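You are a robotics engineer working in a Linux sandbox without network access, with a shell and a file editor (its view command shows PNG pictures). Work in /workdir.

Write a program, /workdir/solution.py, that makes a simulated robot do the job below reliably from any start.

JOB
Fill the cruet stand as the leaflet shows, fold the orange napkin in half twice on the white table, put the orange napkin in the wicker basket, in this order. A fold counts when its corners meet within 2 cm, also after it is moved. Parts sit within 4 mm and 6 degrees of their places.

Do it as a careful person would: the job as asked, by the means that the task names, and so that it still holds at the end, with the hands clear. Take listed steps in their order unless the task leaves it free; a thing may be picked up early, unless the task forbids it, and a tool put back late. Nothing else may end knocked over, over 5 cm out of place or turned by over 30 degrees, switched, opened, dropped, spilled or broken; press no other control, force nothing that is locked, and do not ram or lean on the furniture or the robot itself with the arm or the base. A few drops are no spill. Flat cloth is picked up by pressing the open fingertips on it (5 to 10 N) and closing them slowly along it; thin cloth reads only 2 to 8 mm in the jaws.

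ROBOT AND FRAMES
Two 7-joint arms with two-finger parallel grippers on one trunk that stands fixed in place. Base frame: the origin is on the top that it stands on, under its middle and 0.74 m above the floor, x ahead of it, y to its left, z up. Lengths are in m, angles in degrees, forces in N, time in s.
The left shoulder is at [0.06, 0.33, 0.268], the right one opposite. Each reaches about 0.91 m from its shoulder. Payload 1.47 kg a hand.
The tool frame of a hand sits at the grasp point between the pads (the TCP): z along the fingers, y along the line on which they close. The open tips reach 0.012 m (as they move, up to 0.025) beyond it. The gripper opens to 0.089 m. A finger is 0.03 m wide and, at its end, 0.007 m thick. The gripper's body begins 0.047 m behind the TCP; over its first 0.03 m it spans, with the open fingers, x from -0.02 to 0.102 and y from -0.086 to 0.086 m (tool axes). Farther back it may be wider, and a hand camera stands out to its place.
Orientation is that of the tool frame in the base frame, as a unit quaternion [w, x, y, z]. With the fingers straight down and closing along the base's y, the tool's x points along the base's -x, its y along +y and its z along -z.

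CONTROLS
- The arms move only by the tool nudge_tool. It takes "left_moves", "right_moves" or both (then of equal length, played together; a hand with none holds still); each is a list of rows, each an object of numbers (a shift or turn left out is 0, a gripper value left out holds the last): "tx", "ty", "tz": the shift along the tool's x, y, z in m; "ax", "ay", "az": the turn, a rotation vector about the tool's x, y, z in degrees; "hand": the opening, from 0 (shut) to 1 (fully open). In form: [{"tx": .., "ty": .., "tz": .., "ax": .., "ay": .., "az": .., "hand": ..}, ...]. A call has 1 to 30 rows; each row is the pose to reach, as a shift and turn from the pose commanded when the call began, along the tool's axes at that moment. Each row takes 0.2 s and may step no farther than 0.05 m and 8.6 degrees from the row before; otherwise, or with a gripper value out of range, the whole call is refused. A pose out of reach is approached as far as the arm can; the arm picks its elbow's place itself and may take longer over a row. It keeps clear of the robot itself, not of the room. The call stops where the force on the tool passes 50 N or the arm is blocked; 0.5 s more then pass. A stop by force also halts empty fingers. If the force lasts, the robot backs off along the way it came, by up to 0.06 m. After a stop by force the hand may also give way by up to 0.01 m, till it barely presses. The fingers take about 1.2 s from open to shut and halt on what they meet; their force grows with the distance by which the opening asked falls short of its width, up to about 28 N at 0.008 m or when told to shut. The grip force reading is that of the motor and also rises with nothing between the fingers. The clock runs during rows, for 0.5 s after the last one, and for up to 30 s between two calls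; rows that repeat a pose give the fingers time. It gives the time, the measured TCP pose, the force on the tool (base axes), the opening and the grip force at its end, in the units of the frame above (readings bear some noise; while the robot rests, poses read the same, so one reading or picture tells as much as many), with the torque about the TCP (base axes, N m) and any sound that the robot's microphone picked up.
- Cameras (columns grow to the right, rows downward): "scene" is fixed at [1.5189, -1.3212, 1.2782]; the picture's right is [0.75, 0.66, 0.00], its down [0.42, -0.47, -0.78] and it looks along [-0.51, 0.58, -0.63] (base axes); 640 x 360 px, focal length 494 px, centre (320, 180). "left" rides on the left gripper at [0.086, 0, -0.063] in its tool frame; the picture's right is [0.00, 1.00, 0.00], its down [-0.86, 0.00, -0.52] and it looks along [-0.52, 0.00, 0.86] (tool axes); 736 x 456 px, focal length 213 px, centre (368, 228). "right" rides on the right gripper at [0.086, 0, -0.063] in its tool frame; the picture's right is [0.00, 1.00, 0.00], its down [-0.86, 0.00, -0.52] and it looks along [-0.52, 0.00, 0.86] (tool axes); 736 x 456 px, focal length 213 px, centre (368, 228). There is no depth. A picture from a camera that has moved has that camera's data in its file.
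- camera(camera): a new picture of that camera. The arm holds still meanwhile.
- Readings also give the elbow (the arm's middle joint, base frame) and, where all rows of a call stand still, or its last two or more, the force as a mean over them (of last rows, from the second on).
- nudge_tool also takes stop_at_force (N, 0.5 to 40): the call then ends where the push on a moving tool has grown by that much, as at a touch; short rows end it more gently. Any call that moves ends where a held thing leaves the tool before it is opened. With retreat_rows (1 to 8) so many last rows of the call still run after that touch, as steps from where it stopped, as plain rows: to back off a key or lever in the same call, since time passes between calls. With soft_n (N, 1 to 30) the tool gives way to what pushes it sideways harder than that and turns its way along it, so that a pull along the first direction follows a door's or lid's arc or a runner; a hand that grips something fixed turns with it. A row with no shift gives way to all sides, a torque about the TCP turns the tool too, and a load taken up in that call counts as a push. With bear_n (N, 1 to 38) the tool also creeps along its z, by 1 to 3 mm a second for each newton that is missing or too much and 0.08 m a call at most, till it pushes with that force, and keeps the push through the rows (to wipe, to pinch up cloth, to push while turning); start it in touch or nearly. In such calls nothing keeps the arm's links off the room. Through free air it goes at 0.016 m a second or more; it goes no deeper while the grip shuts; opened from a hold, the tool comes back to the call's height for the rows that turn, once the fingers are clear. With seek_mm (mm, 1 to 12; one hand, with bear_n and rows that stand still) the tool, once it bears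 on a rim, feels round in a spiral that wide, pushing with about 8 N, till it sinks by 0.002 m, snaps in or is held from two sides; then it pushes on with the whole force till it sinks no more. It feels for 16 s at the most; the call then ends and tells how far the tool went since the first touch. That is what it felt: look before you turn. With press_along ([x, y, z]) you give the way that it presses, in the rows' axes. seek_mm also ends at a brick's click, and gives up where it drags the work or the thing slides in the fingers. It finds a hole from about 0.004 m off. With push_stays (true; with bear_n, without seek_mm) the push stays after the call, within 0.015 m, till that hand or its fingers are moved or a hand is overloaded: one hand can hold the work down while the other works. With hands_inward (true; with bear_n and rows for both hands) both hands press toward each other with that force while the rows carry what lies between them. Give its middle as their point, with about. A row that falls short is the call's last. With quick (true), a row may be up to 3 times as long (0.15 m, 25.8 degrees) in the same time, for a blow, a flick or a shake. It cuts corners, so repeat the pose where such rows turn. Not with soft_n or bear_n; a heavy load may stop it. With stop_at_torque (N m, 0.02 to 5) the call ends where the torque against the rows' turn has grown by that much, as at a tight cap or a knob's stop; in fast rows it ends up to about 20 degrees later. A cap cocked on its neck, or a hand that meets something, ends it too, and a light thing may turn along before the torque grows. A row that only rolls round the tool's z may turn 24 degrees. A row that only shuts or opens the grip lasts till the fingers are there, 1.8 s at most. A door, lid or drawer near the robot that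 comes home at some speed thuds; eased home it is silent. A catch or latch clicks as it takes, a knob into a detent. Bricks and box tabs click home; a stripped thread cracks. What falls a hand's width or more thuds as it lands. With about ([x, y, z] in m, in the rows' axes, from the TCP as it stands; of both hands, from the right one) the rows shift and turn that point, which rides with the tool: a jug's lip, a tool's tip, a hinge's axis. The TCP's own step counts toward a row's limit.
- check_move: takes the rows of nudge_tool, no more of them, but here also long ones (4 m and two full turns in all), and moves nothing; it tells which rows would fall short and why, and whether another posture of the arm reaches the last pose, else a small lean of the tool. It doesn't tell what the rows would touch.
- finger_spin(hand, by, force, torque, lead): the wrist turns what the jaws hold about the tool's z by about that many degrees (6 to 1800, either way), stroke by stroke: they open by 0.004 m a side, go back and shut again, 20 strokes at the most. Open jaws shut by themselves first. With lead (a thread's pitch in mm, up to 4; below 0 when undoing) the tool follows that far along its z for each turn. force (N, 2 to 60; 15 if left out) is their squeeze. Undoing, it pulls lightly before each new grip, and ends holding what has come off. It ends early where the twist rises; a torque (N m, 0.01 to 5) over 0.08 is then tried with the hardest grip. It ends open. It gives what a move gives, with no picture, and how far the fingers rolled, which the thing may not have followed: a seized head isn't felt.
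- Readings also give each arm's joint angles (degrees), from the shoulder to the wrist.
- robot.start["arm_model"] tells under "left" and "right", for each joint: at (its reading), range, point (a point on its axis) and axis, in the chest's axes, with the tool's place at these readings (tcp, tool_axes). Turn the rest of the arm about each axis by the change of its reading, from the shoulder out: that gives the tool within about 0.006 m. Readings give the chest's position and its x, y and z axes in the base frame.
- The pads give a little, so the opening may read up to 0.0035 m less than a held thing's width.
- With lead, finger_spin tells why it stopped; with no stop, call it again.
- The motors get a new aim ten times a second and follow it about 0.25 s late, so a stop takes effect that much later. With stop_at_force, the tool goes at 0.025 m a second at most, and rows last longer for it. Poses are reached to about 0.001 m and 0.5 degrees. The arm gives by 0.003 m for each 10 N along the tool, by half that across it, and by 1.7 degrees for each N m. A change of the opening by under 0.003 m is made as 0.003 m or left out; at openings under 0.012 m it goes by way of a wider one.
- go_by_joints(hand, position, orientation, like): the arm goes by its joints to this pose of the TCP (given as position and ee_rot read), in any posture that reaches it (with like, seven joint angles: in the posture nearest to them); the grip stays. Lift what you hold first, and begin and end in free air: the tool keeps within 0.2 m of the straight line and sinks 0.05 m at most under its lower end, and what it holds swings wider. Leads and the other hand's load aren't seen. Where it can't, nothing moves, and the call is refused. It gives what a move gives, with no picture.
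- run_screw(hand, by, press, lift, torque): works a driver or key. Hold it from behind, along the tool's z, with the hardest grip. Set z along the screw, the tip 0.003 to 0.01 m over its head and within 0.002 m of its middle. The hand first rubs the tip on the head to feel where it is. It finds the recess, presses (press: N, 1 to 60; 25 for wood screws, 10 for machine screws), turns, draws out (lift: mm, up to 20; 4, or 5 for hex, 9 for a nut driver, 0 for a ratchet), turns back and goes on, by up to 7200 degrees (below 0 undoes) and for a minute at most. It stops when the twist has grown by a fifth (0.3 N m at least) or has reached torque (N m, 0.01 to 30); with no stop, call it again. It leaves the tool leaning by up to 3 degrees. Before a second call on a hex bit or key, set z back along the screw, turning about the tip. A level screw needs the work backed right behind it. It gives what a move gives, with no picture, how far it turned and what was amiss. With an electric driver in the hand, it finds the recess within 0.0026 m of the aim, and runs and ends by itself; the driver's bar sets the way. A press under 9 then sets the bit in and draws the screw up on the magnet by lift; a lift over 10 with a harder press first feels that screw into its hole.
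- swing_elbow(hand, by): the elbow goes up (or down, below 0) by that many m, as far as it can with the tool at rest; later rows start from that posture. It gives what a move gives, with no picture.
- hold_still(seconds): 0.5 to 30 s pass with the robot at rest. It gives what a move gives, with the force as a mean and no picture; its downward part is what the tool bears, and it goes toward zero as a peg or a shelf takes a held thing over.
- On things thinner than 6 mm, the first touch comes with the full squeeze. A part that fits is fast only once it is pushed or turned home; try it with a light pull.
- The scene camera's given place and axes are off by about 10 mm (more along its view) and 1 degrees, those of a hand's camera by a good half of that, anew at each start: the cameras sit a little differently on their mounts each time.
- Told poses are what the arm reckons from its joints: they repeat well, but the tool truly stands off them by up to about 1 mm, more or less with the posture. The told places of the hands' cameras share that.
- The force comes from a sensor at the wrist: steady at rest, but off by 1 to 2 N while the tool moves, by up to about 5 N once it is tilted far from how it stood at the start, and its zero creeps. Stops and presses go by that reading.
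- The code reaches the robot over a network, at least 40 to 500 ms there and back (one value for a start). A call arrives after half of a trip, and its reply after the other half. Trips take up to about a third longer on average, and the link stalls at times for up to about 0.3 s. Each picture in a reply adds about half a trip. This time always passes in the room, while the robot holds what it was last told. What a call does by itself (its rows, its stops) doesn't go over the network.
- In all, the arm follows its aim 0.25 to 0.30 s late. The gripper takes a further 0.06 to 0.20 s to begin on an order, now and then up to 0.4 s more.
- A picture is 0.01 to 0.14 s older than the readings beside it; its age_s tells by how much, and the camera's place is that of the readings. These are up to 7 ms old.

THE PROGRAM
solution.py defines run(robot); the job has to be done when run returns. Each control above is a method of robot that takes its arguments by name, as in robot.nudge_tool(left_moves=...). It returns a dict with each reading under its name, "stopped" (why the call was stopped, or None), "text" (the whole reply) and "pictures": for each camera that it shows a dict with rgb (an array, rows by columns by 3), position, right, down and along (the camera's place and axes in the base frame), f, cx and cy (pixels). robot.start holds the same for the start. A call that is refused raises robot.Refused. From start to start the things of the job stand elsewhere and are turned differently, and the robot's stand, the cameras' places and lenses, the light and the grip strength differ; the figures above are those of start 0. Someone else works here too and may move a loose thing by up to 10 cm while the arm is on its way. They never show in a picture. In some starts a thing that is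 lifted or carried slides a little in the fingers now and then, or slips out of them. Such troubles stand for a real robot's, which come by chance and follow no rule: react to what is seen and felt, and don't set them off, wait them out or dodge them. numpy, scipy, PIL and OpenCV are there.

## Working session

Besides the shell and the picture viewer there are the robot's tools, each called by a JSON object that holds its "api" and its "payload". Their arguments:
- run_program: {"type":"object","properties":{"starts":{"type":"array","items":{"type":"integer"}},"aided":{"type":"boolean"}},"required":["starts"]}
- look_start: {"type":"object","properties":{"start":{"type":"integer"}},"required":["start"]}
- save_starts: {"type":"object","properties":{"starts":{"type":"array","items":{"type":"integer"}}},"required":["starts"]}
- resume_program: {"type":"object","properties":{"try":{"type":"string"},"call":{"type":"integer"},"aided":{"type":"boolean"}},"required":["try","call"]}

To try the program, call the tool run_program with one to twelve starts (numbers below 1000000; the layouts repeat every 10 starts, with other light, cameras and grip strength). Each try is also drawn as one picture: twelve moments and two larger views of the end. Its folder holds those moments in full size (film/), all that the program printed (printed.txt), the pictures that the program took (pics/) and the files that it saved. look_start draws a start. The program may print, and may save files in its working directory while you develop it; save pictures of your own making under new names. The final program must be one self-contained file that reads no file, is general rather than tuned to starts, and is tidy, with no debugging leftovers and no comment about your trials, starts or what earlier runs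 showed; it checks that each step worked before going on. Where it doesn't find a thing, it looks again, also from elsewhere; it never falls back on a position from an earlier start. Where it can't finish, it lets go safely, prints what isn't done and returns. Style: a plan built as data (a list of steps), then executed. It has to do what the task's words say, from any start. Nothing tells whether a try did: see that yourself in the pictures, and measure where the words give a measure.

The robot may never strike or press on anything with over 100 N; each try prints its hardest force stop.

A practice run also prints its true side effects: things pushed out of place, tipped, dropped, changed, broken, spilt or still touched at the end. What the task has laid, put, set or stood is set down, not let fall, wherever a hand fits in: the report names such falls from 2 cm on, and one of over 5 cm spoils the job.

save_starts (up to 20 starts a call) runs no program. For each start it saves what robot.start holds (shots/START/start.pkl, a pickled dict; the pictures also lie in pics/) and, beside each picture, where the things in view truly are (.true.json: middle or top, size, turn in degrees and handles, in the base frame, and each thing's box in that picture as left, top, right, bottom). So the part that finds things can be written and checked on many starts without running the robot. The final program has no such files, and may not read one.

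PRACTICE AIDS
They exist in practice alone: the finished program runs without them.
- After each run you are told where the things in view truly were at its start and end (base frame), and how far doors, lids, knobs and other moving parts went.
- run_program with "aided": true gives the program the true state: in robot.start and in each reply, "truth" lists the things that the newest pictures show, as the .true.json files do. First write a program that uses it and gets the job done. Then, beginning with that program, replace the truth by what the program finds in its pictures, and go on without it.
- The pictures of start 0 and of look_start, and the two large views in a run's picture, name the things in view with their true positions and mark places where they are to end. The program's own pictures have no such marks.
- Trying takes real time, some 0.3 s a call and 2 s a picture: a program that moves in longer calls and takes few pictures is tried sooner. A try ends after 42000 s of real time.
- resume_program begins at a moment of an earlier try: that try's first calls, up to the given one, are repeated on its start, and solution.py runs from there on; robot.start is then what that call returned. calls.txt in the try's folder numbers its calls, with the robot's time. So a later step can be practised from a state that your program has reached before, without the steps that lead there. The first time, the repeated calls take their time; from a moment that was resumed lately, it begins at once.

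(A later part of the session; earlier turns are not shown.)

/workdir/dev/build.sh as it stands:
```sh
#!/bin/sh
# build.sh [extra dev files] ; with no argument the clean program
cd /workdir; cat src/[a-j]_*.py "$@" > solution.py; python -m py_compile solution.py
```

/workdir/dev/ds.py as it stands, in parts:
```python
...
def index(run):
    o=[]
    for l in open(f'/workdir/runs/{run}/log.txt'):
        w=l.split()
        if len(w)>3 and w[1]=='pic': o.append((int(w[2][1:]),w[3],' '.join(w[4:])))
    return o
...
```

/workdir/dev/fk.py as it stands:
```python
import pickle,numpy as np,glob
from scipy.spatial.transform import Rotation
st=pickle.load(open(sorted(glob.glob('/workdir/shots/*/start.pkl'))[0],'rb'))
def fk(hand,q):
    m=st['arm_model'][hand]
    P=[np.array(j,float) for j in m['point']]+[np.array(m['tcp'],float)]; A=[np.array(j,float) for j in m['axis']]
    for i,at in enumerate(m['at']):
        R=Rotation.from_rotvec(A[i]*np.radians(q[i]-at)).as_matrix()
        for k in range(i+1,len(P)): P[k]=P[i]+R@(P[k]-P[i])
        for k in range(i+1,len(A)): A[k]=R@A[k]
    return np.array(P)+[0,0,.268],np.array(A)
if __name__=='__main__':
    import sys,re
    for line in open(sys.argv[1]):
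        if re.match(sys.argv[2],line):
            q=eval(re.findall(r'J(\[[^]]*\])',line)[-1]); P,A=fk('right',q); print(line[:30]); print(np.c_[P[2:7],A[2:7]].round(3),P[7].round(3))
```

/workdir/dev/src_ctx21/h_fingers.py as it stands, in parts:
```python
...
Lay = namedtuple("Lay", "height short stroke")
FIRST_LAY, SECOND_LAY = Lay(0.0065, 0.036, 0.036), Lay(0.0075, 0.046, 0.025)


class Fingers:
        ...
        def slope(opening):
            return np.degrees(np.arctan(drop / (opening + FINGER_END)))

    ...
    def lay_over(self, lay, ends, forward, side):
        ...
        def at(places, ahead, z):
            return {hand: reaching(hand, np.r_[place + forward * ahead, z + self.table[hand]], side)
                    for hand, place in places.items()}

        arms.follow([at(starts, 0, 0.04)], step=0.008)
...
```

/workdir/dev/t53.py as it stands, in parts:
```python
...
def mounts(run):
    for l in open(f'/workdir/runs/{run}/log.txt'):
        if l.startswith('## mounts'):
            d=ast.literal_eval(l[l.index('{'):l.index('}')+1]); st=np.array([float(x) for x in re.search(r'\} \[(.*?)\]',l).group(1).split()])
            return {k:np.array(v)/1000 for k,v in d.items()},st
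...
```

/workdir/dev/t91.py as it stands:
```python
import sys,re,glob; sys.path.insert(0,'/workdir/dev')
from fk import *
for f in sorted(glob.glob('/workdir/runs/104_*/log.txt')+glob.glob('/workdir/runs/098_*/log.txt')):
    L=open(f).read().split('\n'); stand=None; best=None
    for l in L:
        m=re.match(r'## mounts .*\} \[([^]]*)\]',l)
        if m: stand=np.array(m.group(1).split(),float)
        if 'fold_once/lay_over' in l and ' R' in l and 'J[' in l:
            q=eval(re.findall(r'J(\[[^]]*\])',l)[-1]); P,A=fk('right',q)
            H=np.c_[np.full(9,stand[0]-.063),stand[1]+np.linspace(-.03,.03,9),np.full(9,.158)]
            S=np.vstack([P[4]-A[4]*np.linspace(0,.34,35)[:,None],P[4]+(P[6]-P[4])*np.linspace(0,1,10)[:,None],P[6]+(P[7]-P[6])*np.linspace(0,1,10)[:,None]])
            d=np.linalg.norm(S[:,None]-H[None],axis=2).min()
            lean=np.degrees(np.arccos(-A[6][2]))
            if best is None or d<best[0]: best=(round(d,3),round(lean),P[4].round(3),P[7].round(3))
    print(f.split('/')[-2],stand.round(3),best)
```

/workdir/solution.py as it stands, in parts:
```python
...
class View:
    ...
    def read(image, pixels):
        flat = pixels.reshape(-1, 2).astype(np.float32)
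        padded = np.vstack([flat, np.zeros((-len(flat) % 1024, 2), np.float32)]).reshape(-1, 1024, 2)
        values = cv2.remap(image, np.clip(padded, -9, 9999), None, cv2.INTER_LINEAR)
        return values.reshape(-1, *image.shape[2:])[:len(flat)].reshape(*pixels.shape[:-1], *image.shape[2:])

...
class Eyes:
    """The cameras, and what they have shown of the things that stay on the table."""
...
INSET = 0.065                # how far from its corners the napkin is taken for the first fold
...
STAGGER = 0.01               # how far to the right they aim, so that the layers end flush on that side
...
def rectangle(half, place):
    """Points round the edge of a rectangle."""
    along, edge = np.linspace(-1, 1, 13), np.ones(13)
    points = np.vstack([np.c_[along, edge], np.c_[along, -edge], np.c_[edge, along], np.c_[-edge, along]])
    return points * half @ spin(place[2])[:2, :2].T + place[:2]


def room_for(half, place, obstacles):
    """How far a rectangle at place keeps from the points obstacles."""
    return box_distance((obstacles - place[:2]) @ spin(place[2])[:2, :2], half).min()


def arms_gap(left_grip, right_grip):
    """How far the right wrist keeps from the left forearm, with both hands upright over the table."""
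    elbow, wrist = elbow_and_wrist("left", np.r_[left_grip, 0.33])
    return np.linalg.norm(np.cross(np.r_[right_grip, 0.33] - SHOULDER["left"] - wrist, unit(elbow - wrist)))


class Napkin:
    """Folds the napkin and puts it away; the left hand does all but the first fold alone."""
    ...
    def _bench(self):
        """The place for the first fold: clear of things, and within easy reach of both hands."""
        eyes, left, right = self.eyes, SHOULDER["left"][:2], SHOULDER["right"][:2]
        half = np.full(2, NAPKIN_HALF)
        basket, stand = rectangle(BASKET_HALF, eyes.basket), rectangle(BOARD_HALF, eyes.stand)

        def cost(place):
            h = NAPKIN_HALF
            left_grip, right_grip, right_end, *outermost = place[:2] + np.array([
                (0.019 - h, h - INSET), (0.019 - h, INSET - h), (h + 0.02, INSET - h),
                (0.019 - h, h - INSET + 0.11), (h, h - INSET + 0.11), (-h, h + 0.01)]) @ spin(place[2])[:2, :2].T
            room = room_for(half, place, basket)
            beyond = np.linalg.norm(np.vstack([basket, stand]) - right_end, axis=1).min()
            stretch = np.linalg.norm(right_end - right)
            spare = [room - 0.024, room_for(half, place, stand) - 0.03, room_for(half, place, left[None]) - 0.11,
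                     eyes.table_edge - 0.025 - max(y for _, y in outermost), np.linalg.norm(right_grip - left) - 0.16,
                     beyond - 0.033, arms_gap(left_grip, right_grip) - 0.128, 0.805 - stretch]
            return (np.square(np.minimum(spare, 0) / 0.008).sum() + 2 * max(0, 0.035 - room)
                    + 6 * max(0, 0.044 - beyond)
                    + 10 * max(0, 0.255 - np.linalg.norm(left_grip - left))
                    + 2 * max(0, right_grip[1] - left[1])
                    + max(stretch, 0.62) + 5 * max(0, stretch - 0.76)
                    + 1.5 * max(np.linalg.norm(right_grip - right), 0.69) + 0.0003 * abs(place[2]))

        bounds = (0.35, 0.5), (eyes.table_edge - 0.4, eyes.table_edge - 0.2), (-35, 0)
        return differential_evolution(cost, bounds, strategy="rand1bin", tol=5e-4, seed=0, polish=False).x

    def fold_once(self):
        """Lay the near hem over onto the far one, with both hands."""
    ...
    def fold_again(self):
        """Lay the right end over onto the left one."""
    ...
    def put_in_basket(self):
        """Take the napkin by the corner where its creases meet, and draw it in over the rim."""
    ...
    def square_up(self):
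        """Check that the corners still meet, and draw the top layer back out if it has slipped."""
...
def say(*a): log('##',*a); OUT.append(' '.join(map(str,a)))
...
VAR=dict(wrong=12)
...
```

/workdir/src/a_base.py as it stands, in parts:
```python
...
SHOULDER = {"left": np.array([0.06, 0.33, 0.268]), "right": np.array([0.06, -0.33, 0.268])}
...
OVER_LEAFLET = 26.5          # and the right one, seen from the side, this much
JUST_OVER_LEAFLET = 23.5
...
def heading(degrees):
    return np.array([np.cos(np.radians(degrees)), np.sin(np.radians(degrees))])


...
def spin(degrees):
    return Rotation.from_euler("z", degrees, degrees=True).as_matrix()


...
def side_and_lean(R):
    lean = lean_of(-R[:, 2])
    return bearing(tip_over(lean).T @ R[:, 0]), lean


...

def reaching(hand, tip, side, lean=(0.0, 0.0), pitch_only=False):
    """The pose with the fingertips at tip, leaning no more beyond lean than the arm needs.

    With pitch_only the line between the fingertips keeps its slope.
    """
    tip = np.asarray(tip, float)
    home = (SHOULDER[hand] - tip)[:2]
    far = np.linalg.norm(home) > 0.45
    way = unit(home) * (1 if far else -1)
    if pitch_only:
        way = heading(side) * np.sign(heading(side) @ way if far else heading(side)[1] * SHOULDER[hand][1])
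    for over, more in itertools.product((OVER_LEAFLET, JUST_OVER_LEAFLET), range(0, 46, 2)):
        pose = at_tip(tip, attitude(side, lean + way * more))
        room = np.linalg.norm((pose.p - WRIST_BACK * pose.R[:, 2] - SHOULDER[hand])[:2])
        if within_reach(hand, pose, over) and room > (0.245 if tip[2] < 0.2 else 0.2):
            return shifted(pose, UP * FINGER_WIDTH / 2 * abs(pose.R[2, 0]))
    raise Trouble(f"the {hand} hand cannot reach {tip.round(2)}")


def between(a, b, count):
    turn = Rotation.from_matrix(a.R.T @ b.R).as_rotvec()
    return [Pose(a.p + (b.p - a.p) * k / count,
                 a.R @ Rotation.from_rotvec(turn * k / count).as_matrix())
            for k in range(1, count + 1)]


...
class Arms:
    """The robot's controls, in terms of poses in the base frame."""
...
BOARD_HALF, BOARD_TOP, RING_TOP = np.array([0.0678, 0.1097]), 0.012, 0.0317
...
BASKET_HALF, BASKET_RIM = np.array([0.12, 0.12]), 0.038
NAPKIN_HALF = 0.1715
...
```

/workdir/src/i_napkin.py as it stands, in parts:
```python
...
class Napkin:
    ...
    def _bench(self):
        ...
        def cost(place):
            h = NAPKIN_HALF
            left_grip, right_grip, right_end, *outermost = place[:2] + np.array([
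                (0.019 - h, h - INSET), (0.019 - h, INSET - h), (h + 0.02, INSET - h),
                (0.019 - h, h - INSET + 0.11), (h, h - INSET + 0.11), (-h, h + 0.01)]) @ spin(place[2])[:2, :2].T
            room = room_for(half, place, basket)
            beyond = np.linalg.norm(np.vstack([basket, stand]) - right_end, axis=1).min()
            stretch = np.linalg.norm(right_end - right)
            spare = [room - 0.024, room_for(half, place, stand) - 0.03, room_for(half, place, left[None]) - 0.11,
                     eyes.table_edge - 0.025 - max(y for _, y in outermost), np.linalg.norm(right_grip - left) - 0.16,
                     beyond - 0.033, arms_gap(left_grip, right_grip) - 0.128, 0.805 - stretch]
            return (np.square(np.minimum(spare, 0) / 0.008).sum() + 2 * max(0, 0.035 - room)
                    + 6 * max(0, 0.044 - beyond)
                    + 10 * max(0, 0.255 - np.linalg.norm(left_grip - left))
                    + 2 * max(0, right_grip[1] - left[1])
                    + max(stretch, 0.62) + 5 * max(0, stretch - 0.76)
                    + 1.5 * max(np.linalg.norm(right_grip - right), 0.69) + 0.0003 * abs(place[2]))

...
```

```bash
cd /workdir; sed -i 's/np.arccos(-A\[6\]\[2\])/np.arccos(min(1,-A[6][2]))/' dev/t91.py; python dev/t91.py; python - <<'E'
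import re,glob,numpy as np
# how often and where was the stand moved by someone else? (from hooks logs with truth at start vs. calibrations are not kept; use summaries)
print(len(glob.glob('/workdir/runs/*/printed.txt')))
E
ls runs/101_start130 runs/091_start90 | grep -v "^v[0-9]"; cat dev/score.py | head -30
```

```text
098_start60 [ 0.486 -0.145  0.083] (np.float64(0.191), 0, array([0.453, 0.033, 0.277]), array([0.496, 0.097, 0.031]))
098_start61 [ 0.485 -0.045 -0.052] (np.float64(0.162), 0, array([0.455, 0.093, 0.279]), array([0.496, 0.156, 0.032]))
098_start62 [ 0.485 -0.25   0.805] (np.float64(0.196), 0, array([ 0.467, -0.071,  0.278]), array([ 0.51 , -0.009,  0.031]))
098_start63 [0.466 0.052 0.369] (np.float64(0.109), 16, array([0.426, 0.134, 0.251]), array([0.503, 0.251, 0.034]))
098_start64 [ 0.484  0.005 -0.081] (np.float64(0.146), 6, array([0.453, 0.126, 0.27 ]), array([0.51 , 0.211, 0.033]))
098_start65 [ 0.485 -0.095 -0.022] (np.float64(0.161), 0, array([0.443, 0.044, 0.279]), array([0.482, 0.109, 0.032]))
098_start66 [ 0.484 -0.145 -0.098] (np.float64(0.189), 0, array([0.456, 0.029, 0.278]), array([0.5  , 0.092, 0.031]))
098_start67 [ 0.485 -0.145 -0.07 ] (np.float64(0.192), 0, array([0.444, 0.035, 0.278]), array([0.502, 0.085, 0.031]))
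098_start68 [ 0.472 -0.242 -1.429] (np.float64(0.181), 0, array([ 0.442, -0.08 ,  0.278]), array([ 0.501, -0.03 ,  0.032]))
098_start69 [ 0.464 -0.236  2.13 ] (np.float64(0.21), 0, array([ 0.478, -0.043,  0.278]), array([0.52 , 0.021, 0.031]))
098_start73 [0.465 0.052 0.484] (np.float64(0.108), 16, array([0.421, 0.135, 0.251]), array([0.499, 0.252, 0.034]))
098_start74 [0.485 0.005 0.128] (np.float64(0.146), 6, array([0.45 , 0.126, 0.271]), array([0.507, 0.21 , 0.033]))
104_start13 [0.466 0.052 0.323] (np.float64(0.111), 18, array([0.413, 0.146, 0.248]), array([0.517, 0.25 , 0.036]))
104_start14 [0.485 0.005 0.054] (np.float64(0.152), 6, array([0.436, 0.139, 0.271]), array([0.507, 0.211, 0.033]))
104_start21 [ 0.484 -0.044 -0.125] (np.float64(0.159), 0, array([0.452, 0.089, 0.279]), array([0.493, 0.153, 0.032]))
104_start23 [0.466 0.052 0.705] (np.float64(0.102), 18, array([0.421, 0.13 , 0.246]), array([0.502, 0.254, 0.034]))
104_start24 [ 0.443  0.076 -0.045] (np.float64(0.076), 38, array([0.358, 0.158, 0.209]), array([0.51 , 0.303, 0.057]))
104_start5 [ 0.485 -0.096  0.064] (np.float64(0.157), 0, array([0.438, 0.041, 0.277]), array([0.48 , 0.105, 0.031]))
104_start8 [ 0.471 -0.242 -1.361] (np.float64(0.169), 0, array([ 0.444, -0.097,  0.279]), array([ 0.488, -0.034,  0.032]))
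509
runs/091_start90:
calls.txt
film
film.png
log.txt
pics
printed.txt
solution.py

runs/101_start130:
calls.txt
film
film.png
pics
printed.txt
solution.py
import numpy as np, itertools
P=np.array([(-.024,-.072),(-.024,0),(-.024,.072),(.042,-.084),(.042,-.028),(.042,.028),(.042,.084)])
def score(s,c,stand,p):
    c=np.array(c)/1000; x,y,a=stand; a=np.radians(a-90); R=np.array([[np.cos(a),-np.sin(a)],[np.sin(a),np.cos(a)]])
    e=np.linalg.norm(np.array(p).reshape(-1,2)-(1000*P@R.T+[x,y]),axis=1)
    print(s,'corners %.1f'%max(1e3*np.linalg.norm(a-b) for a,b in itertools.combinations(c,2)),'cruets %.1f'%e.max())
```

```bash
cd /workdir; python - <<'E'
p='src/a_base.py'; s=open(p).read()
s=s.replace('''def reaching(hand, tip, side, lean=(0.0, 0.0), pitch_only=False):
    """The pose with the fingertips at tip, leaning no more beyond lean than the arm needs.

    With pitch_only the line between the fingertips keeps its slope.
    """''','''def reaching(hand, tip, side, lean=(0.0, 0.0), pitch_only=False, easy_lean=45):
    """The pose with the fingertips at tip, leaning no more beyond lean than the arm needs.

    With pitch_only the line between the fingertips keeps its slope. Rather than lean by more than
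    easy_lean, the arm gives up its spare room over the leaflet.
    """''')
s=s.replace('''    for over, more in itertools.product((OVER_LEAFLET, JUST_OVER_LEAFLET), range(0, 46, 2)):
''','''    for over, more in ([(OVER_LEAFLET, more) for more in range(0, easy_lean + 1, 2)]
                       + [(JUST_OVER_LEAFLET, more) for more in range(0, 46, 2)]):
''')
open(p,'w').write(s)
p='src/h_fingers.py'; s=open(p).read()
s=s.replace('''            return {hand: reaching(hand, np.r_[place + forward * ahead, z + self.table[hand]], side)
                    for hand, place in places.items()}
''','''            return {hand: reaching(hand, np.r_[place + forward * ahead, z + self.table[hand]], side,
                                   easy_lean=OVER_HANDLE) for hand, place in places.items()}
''')
s=s.replace('''FIRST_LAY, SECOND_LAY = Lay(0.0065, 0.036, 0.036), Lay(0.0075, 0.046, 0.025)
''','''FIRST_LAY, SECOND_LAY = Lay(0.0065, 0.036, 0.036), Lay(0.0075, 0.046, 0.025)
OVER_HANDLE = 24             # a hand that leans no more than this keeps its wrist above the stand's handle
''')
open(p,'w').write(s)
E
dev/build.sh; awk 'length>120' solution.py; python - <<'E'
import sys; sys.path.insert(0,'/workdir')
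from solution import *
for tip in ((.566,.295,.0065),(.555,.243,.0065),(.56,.19,.0065),(.57,.31,.0065)):
    print(tip,[np.linalg.norm(side_and_lean(reaching('right',tip,82,easy_lean=e).R)[1]).round() for e in (45,24)])
E
grep "## mounts" runs/104_start24/log.txt
cat > dev/e60.py <<'E'

def run(robot):
    arms=Arms(robot); eyes=Eyes(arms); eyes.mounts['left'][:]=np.array(VAR['mount'])/1000; eyes.mounts['right'][:]=np.array(VAR['rmount'])/1000
    eyes.table_edge=VAR['edge']; eyes.stand=np.array(VAR['stand']); eyes.basket=np.array(VAR['basket'])
    N=Napkin(arms,eyes); N.middle=np.array(VAR['middle']); N.facing=VAR['facing']
    exec(VAR.get('pre',''),globals())
    try: N.fold_once(); N.fold_again(); N.put_in_basket(); N.square_up()
    except Trouble as e: say(e)
    except Exception: print(traceback.format_exc()[-900:])
    print(*OUT)
E
```

```text
(0.566, 0.295, 0.0065) [np.float64(32.0), np.float64(28.0)]
(0.555, 0.243, 0.0065) [np.float64(16.0), np.float64(16.0)]
(0.56, 0.19, 0.0065) [np.float64(6.0), np.float64(6.0)]
(0.57, 0.31, 0.0065) [np.float64(36.0), np.float64(36.0)]
## mounts {'scene': [0.0, 0.0, 0.0, 0.0, 0.0, 0.0], 'left': [2.7, -1.7, 0.3, 3.4, 2.6, -3.7], 'right': [4.5, -4.7, -0.4, 6.9, 5.5, -6.0]} [ 0.4428975   0.07608416 -0.04545527] (1,0)
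```

```bash
cd /workdir; cp dev/src_ctx21/h_fingers.py src/h_fingers.py; python - <<'E'
p='src/a_base.py'; s=open(p).read(); o=open('dev/src_ctx21/a_base.py').read()
a,b='def reaching(','def between('
s=s[:s.index(a)]+o[o.index(a):o.index(b)]+s[s.index(b):]
open(p,'w').write(s)
E
dev/build.sh; cat > dev/t92.py <<'E'
import sys,inspect,textwrap; sys.path.insert(0,'/workdir')
import solution; from solution import *
from types import SimpleNamespace as NS
src=textwrap.dedent(inspect.getsource(Napkin._bench)).replace('    return differential_evolution','    global COST; COST=cost\n    return differential_evolution')
def make(*subs):
    s=src
    for a,b in subs: assert a in s,a; s=s.replace(a,b)
    g=dict(vars(solution)); exec(s,g); return g['_bench']
V={'now':make(),
   'gap.118':make(('right_grip) - 0.128','right_grip) - 0.118'),('0.805 - stretch','0.79 - stretch'),('+ 6 * max(0, 0.044','+ 10 * max(0, 0.128 - arms_gap(left_grip, right_grip)) + 6 * max(0, 0.044'))}
C={'24':((.443,.076,0),(.699,.159,5),.728),'L4':((.485,.005,0),(.699,.159,5),.725),'L3':((.466,.052,.5),(.71,.126,3),.775),'L1':((.485,-.045,0),(.693,.087,1),.675),
   'L3+y':((.466,.13,.5),(.71,.126,3),.775),'L3+xy':((.42,.11,.5),(.71,.126,3),.775),'L1+y':((.46,.04,0),(.693,.087,1),.675)}
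for n,(st,ba,edge) in C.items():
    for k,f in V.items():
        e=NS(eyes=NS(stand=np.array(st),basket=np.array(ba),table_edge=edge)); p=f(e); h=NAPKIN_HALF; R=spin(p[2])[:2,:2].T
        l,r,re_=p[:2]+np.array([(0.019-h,h-INSET),(0.019-h,INSET-h),(h+.02,INSET-h)])@R
        try: lean=np.linalg.norm(side_and_lean(reaching('right',[*(re_+.008*heading(p[2])-STAGGER*heading(p[2]+90)),.0065],90+p[2]).R)[1]).round()
        except Trouble: lean=None
        half=np.full(2,h)
        print(n,k,p.round(3),'gap %.3f stretch %.3f'%(arms_gap(l,r),np.linalg.norm(re_-SHOULDER['right'][:2])),'lean',lean,'stand %.3f basket %.3f base %.3f rgrip %.3f'%(room_for(half,p,rectangle(BOARD_HALF,e.eyes.stand)),room_for(half,p,rectangle(BASKET_HALF,e.eyes.basket)),room_for(half,p,SHOULDER['left'][None,:2]),np.linalg.norm(r-SHOULDER['left'][:2])))
E
python dev/t92.py
```

```text
24 now [ 0.382  0.426 -6.004] gap 0.136 stretch 0.805 lean 30.0 stand 0.054 basket 0.031 base 0.139 rgrip 0.160
24 gap.118 [  0.387   0.442 -14.025] gap 0.119 stretch 0.790 lean 24.0 stand 0.048 basket 0.047 base 0.120 rgrip 0.160
L4 now [  0.4     0.372 -20.681] gap 0.128 stretch 0.720 lean 4.0 stand 0.037 basket 0.024 base 0.131 rgrip 0.159
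L4 gap.118 [  0.401   0.373 -21.593] gap 0.126 stretch 0.717 lean 4.0 stand 0.035 basket 0.024 base 0.129 rgrip 0.160
L3 now [  0.395   0.403 -15.433] gap 0.128 stretch 0.759 lean 14.0 stand 0.030 basket 0.054 base 0.132 rgrip 0.160
L3 gap.118 [  0.395   0.402 -15.219] gap 0.128 stretch 0.760 lean 14.0 stand 0.030 basket 0.054 base 0.132 rgrip 0.160
L1 now [  0.403   0.327 -28.155] gap 0.128 stretch 0.660 lean 0.0 stand 0.030 basket 0.035 base 0.132 rgrip 0.160
L1 gap.118 [  0.403   0.327 -28.182] gap 0.128 stretch 0.660 lean 0.0 stand 0.030 basket 0.034 base 0.132 rgrip 0.160
L3+y now [  0.377   0.46  -10.08 ] gap 0.120 stretch 0.814 lean 34.0 stand 0.022 basket 0.072 base 0.118 rgrip 0.157
L3+y gap.118 [  0.376   0.472 -16.086] gap 0.108 stretch 0.800 lean 26.0 stand 0.021 basket 0.093 base 0.107 rgrip 0.162
L3+xy now [ 0.385  0.44  -9.187] gap 0.128 stretch 0.806 lean 30.0 stand 0.029 basket 0.057 base 0.131 rgrip 0.160
L3+xy gap.118 [  0.383   0.452 -14.592] gap 0.116 stretch 0.793 lean 24.0 stand 0.027 basket 0.076 base 0.114 rgrip 0.159
L1+y now [  0.394   0.396 -14.237] gap 0.132 stretch 0.758 lean 14.0 stand 0.038 basket 0.047 base 0.136 rgrip 0.160
L1+y gap.118 [  0.394   0.395 -14.009] gap 0.132 stretch 0.758 lean 14.0 stand 0.038 basket 0.047 base 0.137 rgrip 0.160
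```

```bash
cd /workdir; python - <<'E'
p='src/i_napkin.py'; s=open(p).read()
s=s.replace('''            stretch = np.linalg.norm(right_end - right)
''','''            stretch, gap = np.linalg.norm(right_end - right), arms_gap(left_grip, right_grip)
''')
s=s.replace('beyond - 0.033, arms_gap(left_grip, right_grip) - 0.128, 0.805 - stretch]','beyond - 0.033, gap - 0.118, 0.79 - stretch]')
s=s.replace('''                    + 6 * max(0, 0.044 - beyond)
''','''                    + 6 * max(0, 0.044 - beyond) + 10 * max(0, 0.128 - gap)
''')
open(p,'w').write(s)
E
dev/build.sh; awk 'length>120' solution.py; sed -n '/def _bench/,/polish/p' solution.py; grep -n "## mounts" -B2 -A3 runs/104_start24/log.txt | cut -c1-90
dev/v.sh e60 "dict(mount=[2.7,-1.7,0.3,3.4,2.6,-3.7],rmount=[4.5,-4.7,-0.4,6.9,5.5,-6.0],stand=[0.4429,0.0761,-0.045],edge=.728,basket=[.699,.159,5],middle=[.384,.44],facing=-8)"
```

```text
    def _bench(self):
        """The place for the first fold: clear of things, and within easy reach of both hands."""
        eyes, left, right = self.eyes, SHOULDER["left"][:2], SHOULDER["right"][:2]
        half = np.full(2, NAPKIN_HALF)
        basket, stand = rectangle(BASKET_HALF, eyes.basket), rectangle(BOARD_HALF, eyes.stand)

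        def cost(place):
            h = NAPKIN_HALF
            left_grip, right_grip, right_end, *outermost = place[:2] + np.array([
                (0.019 - h, h - INSET), (0.019 - h, INSET - h), (h + 0.02, INSET - h),
                (0.019 - h, h - INSET + 0.11), (h, h - INSET + 0.11), (-h, h + 0.01)]) @ spin(place[2])[:2, :2].T
            room = room_for(half, place, basket)
            beyond = np.linalg.norm(np.vstack([basket, stand]) - right_end, axis=1).min()
            stretch, gap = np.linalg.norm(right_end - right), arms_gap(left_grip, right_grip)
            spare = [room - 0.024, room_for(half, place, stand) - 0.03, room_for(half, place, left[None]) - 0.11,
                     eyes.table_edge - 0.025 - max(y for _, y in outermost), np.linalg.norm(right_grip - left) - 0.16,
                     beyond - 0.033, gap - 0.118, 0.79 - stretch]
            return (np.square(np.minimum(spare, 0) / 0.008).sum() + 2 * max(0, 0.035 - room)
                    + 6 * max(0, 0.044 - beyond) + 10 * max(0, 0.128 - gap)
                    + 10 * max(0, 0.255 - np.linalg.norm(left_grip - left))
                    + 2 * max(0, right_grip[1] - left[1])
                    + max(stretch, 0.62) + 5 * max(0, stretch - 0.76)
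                    + 1.5 * max(np.linalg.norm(right_grip - right), 0.69) + 0.0003 * abs(place[2]))

        bounds = (0.35, 0.5), (eyes.table_edge - 0.4, eyes.table_edge - 0.2), (-35, 0)
        return differential_evolution(cost, bounds, strategy="rand1bin", tol=5e-4, seed=0, polish=False).x
36-36 pic v013 left calibrate/_calibrate
37-37 91.0 calibrate/_calibrate/park/glide   L8 [0.4991, 0.4964, 0.3064] F[0.1, -0.4, -0.5
38:## mounts {'scene': [0.0, 0.0, 0.0, 0.0, 0.0, 0.0], 'left': [2.7, -1.7, 0.3, 3.4, 2.6, 
39-38 93.6 fold_once/park/glide   R8 [0.5001, -0.3007, 0.305] F[0.0, 0.0, 0.1] M[-0.01, 0.
40-39 pic v014 left fold_once/see_basket/search
41-40 pic v015 scene fold_once/see_basket/search
```

{"api": "resume_program", "payload": {"try": "104_start24", "call": 57, "aided": true}}

```text
start 24: the program ran to its end; ended at 382 s after 131 calls; force stops 0; side effects: none; picture: runs/105_start24/film.png
truly, at the start (base frame, m): cruet stand middle [0.485, 0.005, 0.082], turned 90.0 degrees; table oil bottle middle [0.636, -0.18, 0.068], turned 98.0 degrees; green sauce bottle middle [0.725, -0.168, 0.068], turned 98.0 degrees; table vinegar bottle middle [0.547, -0.192, 0.068], turned 98.0 degrees; table salt shaker middle [0.611, -0.259, 0.037], turned 98.0 degrees; table pepper shaker middle [0.75, -0.241, 0.037], turned 98.0 degrees; table paprika shaker middle [0.542, -0.268, 0.037], turned 98.0 degrees; toothpick holder middle [0.68, -0.25, 0.037], turned 98.0 degrees; orange napkin middle [0.647, 0.527, 0.0], its own corners [[0.813, 0.34, 0.001], [0.83, 0.683, 0.001], [0.489, 0.707, 0.001], [0.472, 0.364, 0.001]], 100% lying open; white table top [0.39, 0.125, 0.0], turned 90.0 degrees; wicker basket inside top [0.699, 0.159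, 0.004], turned 95.0 degrees; cruet leaflet middle [0.252, -0.215, 0.133], turned 87.0 degrees; brown cruet tray middle [0.64, -0.213, 0.006], turned 98.0 degrees; wicker basket middle [0.699, 0.159, 0.019], turned 95.0 degrees
truly, at the end (base frame, m): cruet stand middle [0.441, 0.075, 0.082], turned 90.0 degrees; table oil bottle middle [0.636, -0.18, 0.068], turned 98.0 degrees; green sauce bottle middle [0.725, -0.168, 0.068], turned 98.0 degrees; table vinegar bottle middle [0.547, -0.192, 0.068], turned 98.0 degrees; table salt shaker middle [0.611, -0.259, 0.037], turned 98.0 degrees; table pepper shaker middle [0.75, -0.241, 0.037], turned 98.0 degrees; table paprika shaker middle [0.542, -0.268, 0.037], turned 98.0 degrees; toothpick holder middle [0.68, -0.25, 0.037], turned 98.0 degrees; orange napkin middle [0.704, 0.15, 0.008], its own corners [[0.781, 0.225, 0.013], [0.777, 0.234, 0.005], [0.783, 0.239, 0.005], [0.78, 0.236, 0.006]], 26% lying open; white table top [0.39, 0.125, 0.0], turned 90.0 degrees; wicker basket inside top [0.7, 0.157, 0.004], turned 95.0 degrees; wicker basket middle [0.7, 0.157, 0.019], turned 95.0 degrees; cruet leaflet middle [0.252, -0.215, 0.133], turned 87.0 degrees; brown cruet tray middle [0.64, -0.213, 0.006], turned 98.0 degrees
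truly, parts that move: burger press plunger slides from 0 (shut) to 85 (open) mm: -0 at the start, -0 to -0 on the way, -0 at the end; salad spinner basket turns from 0 (shut) to 360 (open) degrees: -0 at the start, -0 to -0 on the way, -0 at the end
o 2.3 2.3  F1 R (-2,4,7) L (15,-9) | o 4.4  F2 (0,7) (1,4) (-14,13) MAX 19 z 37 | o 3.6  BASKET (0,13) (2,16) (-4,14) MAX 16 z 37 | lag 15 lag 11 DRAWN (-1,11,-7) (2,14,-8) (-4,9,-8) MAX 16 z 38 |
```

```bash
cd /workdir; dev/build.sh; awk 'length>120' solution.py; cp solution.py dev/sol_106.py; python -m pyflakes solution.py 2>/dev/null; grep -n "open(\|pickle\|truth\|VAR" solution.py; diff dev/sol_101.py solution.py | grep -c '^[<>]'
```

```text
52
```

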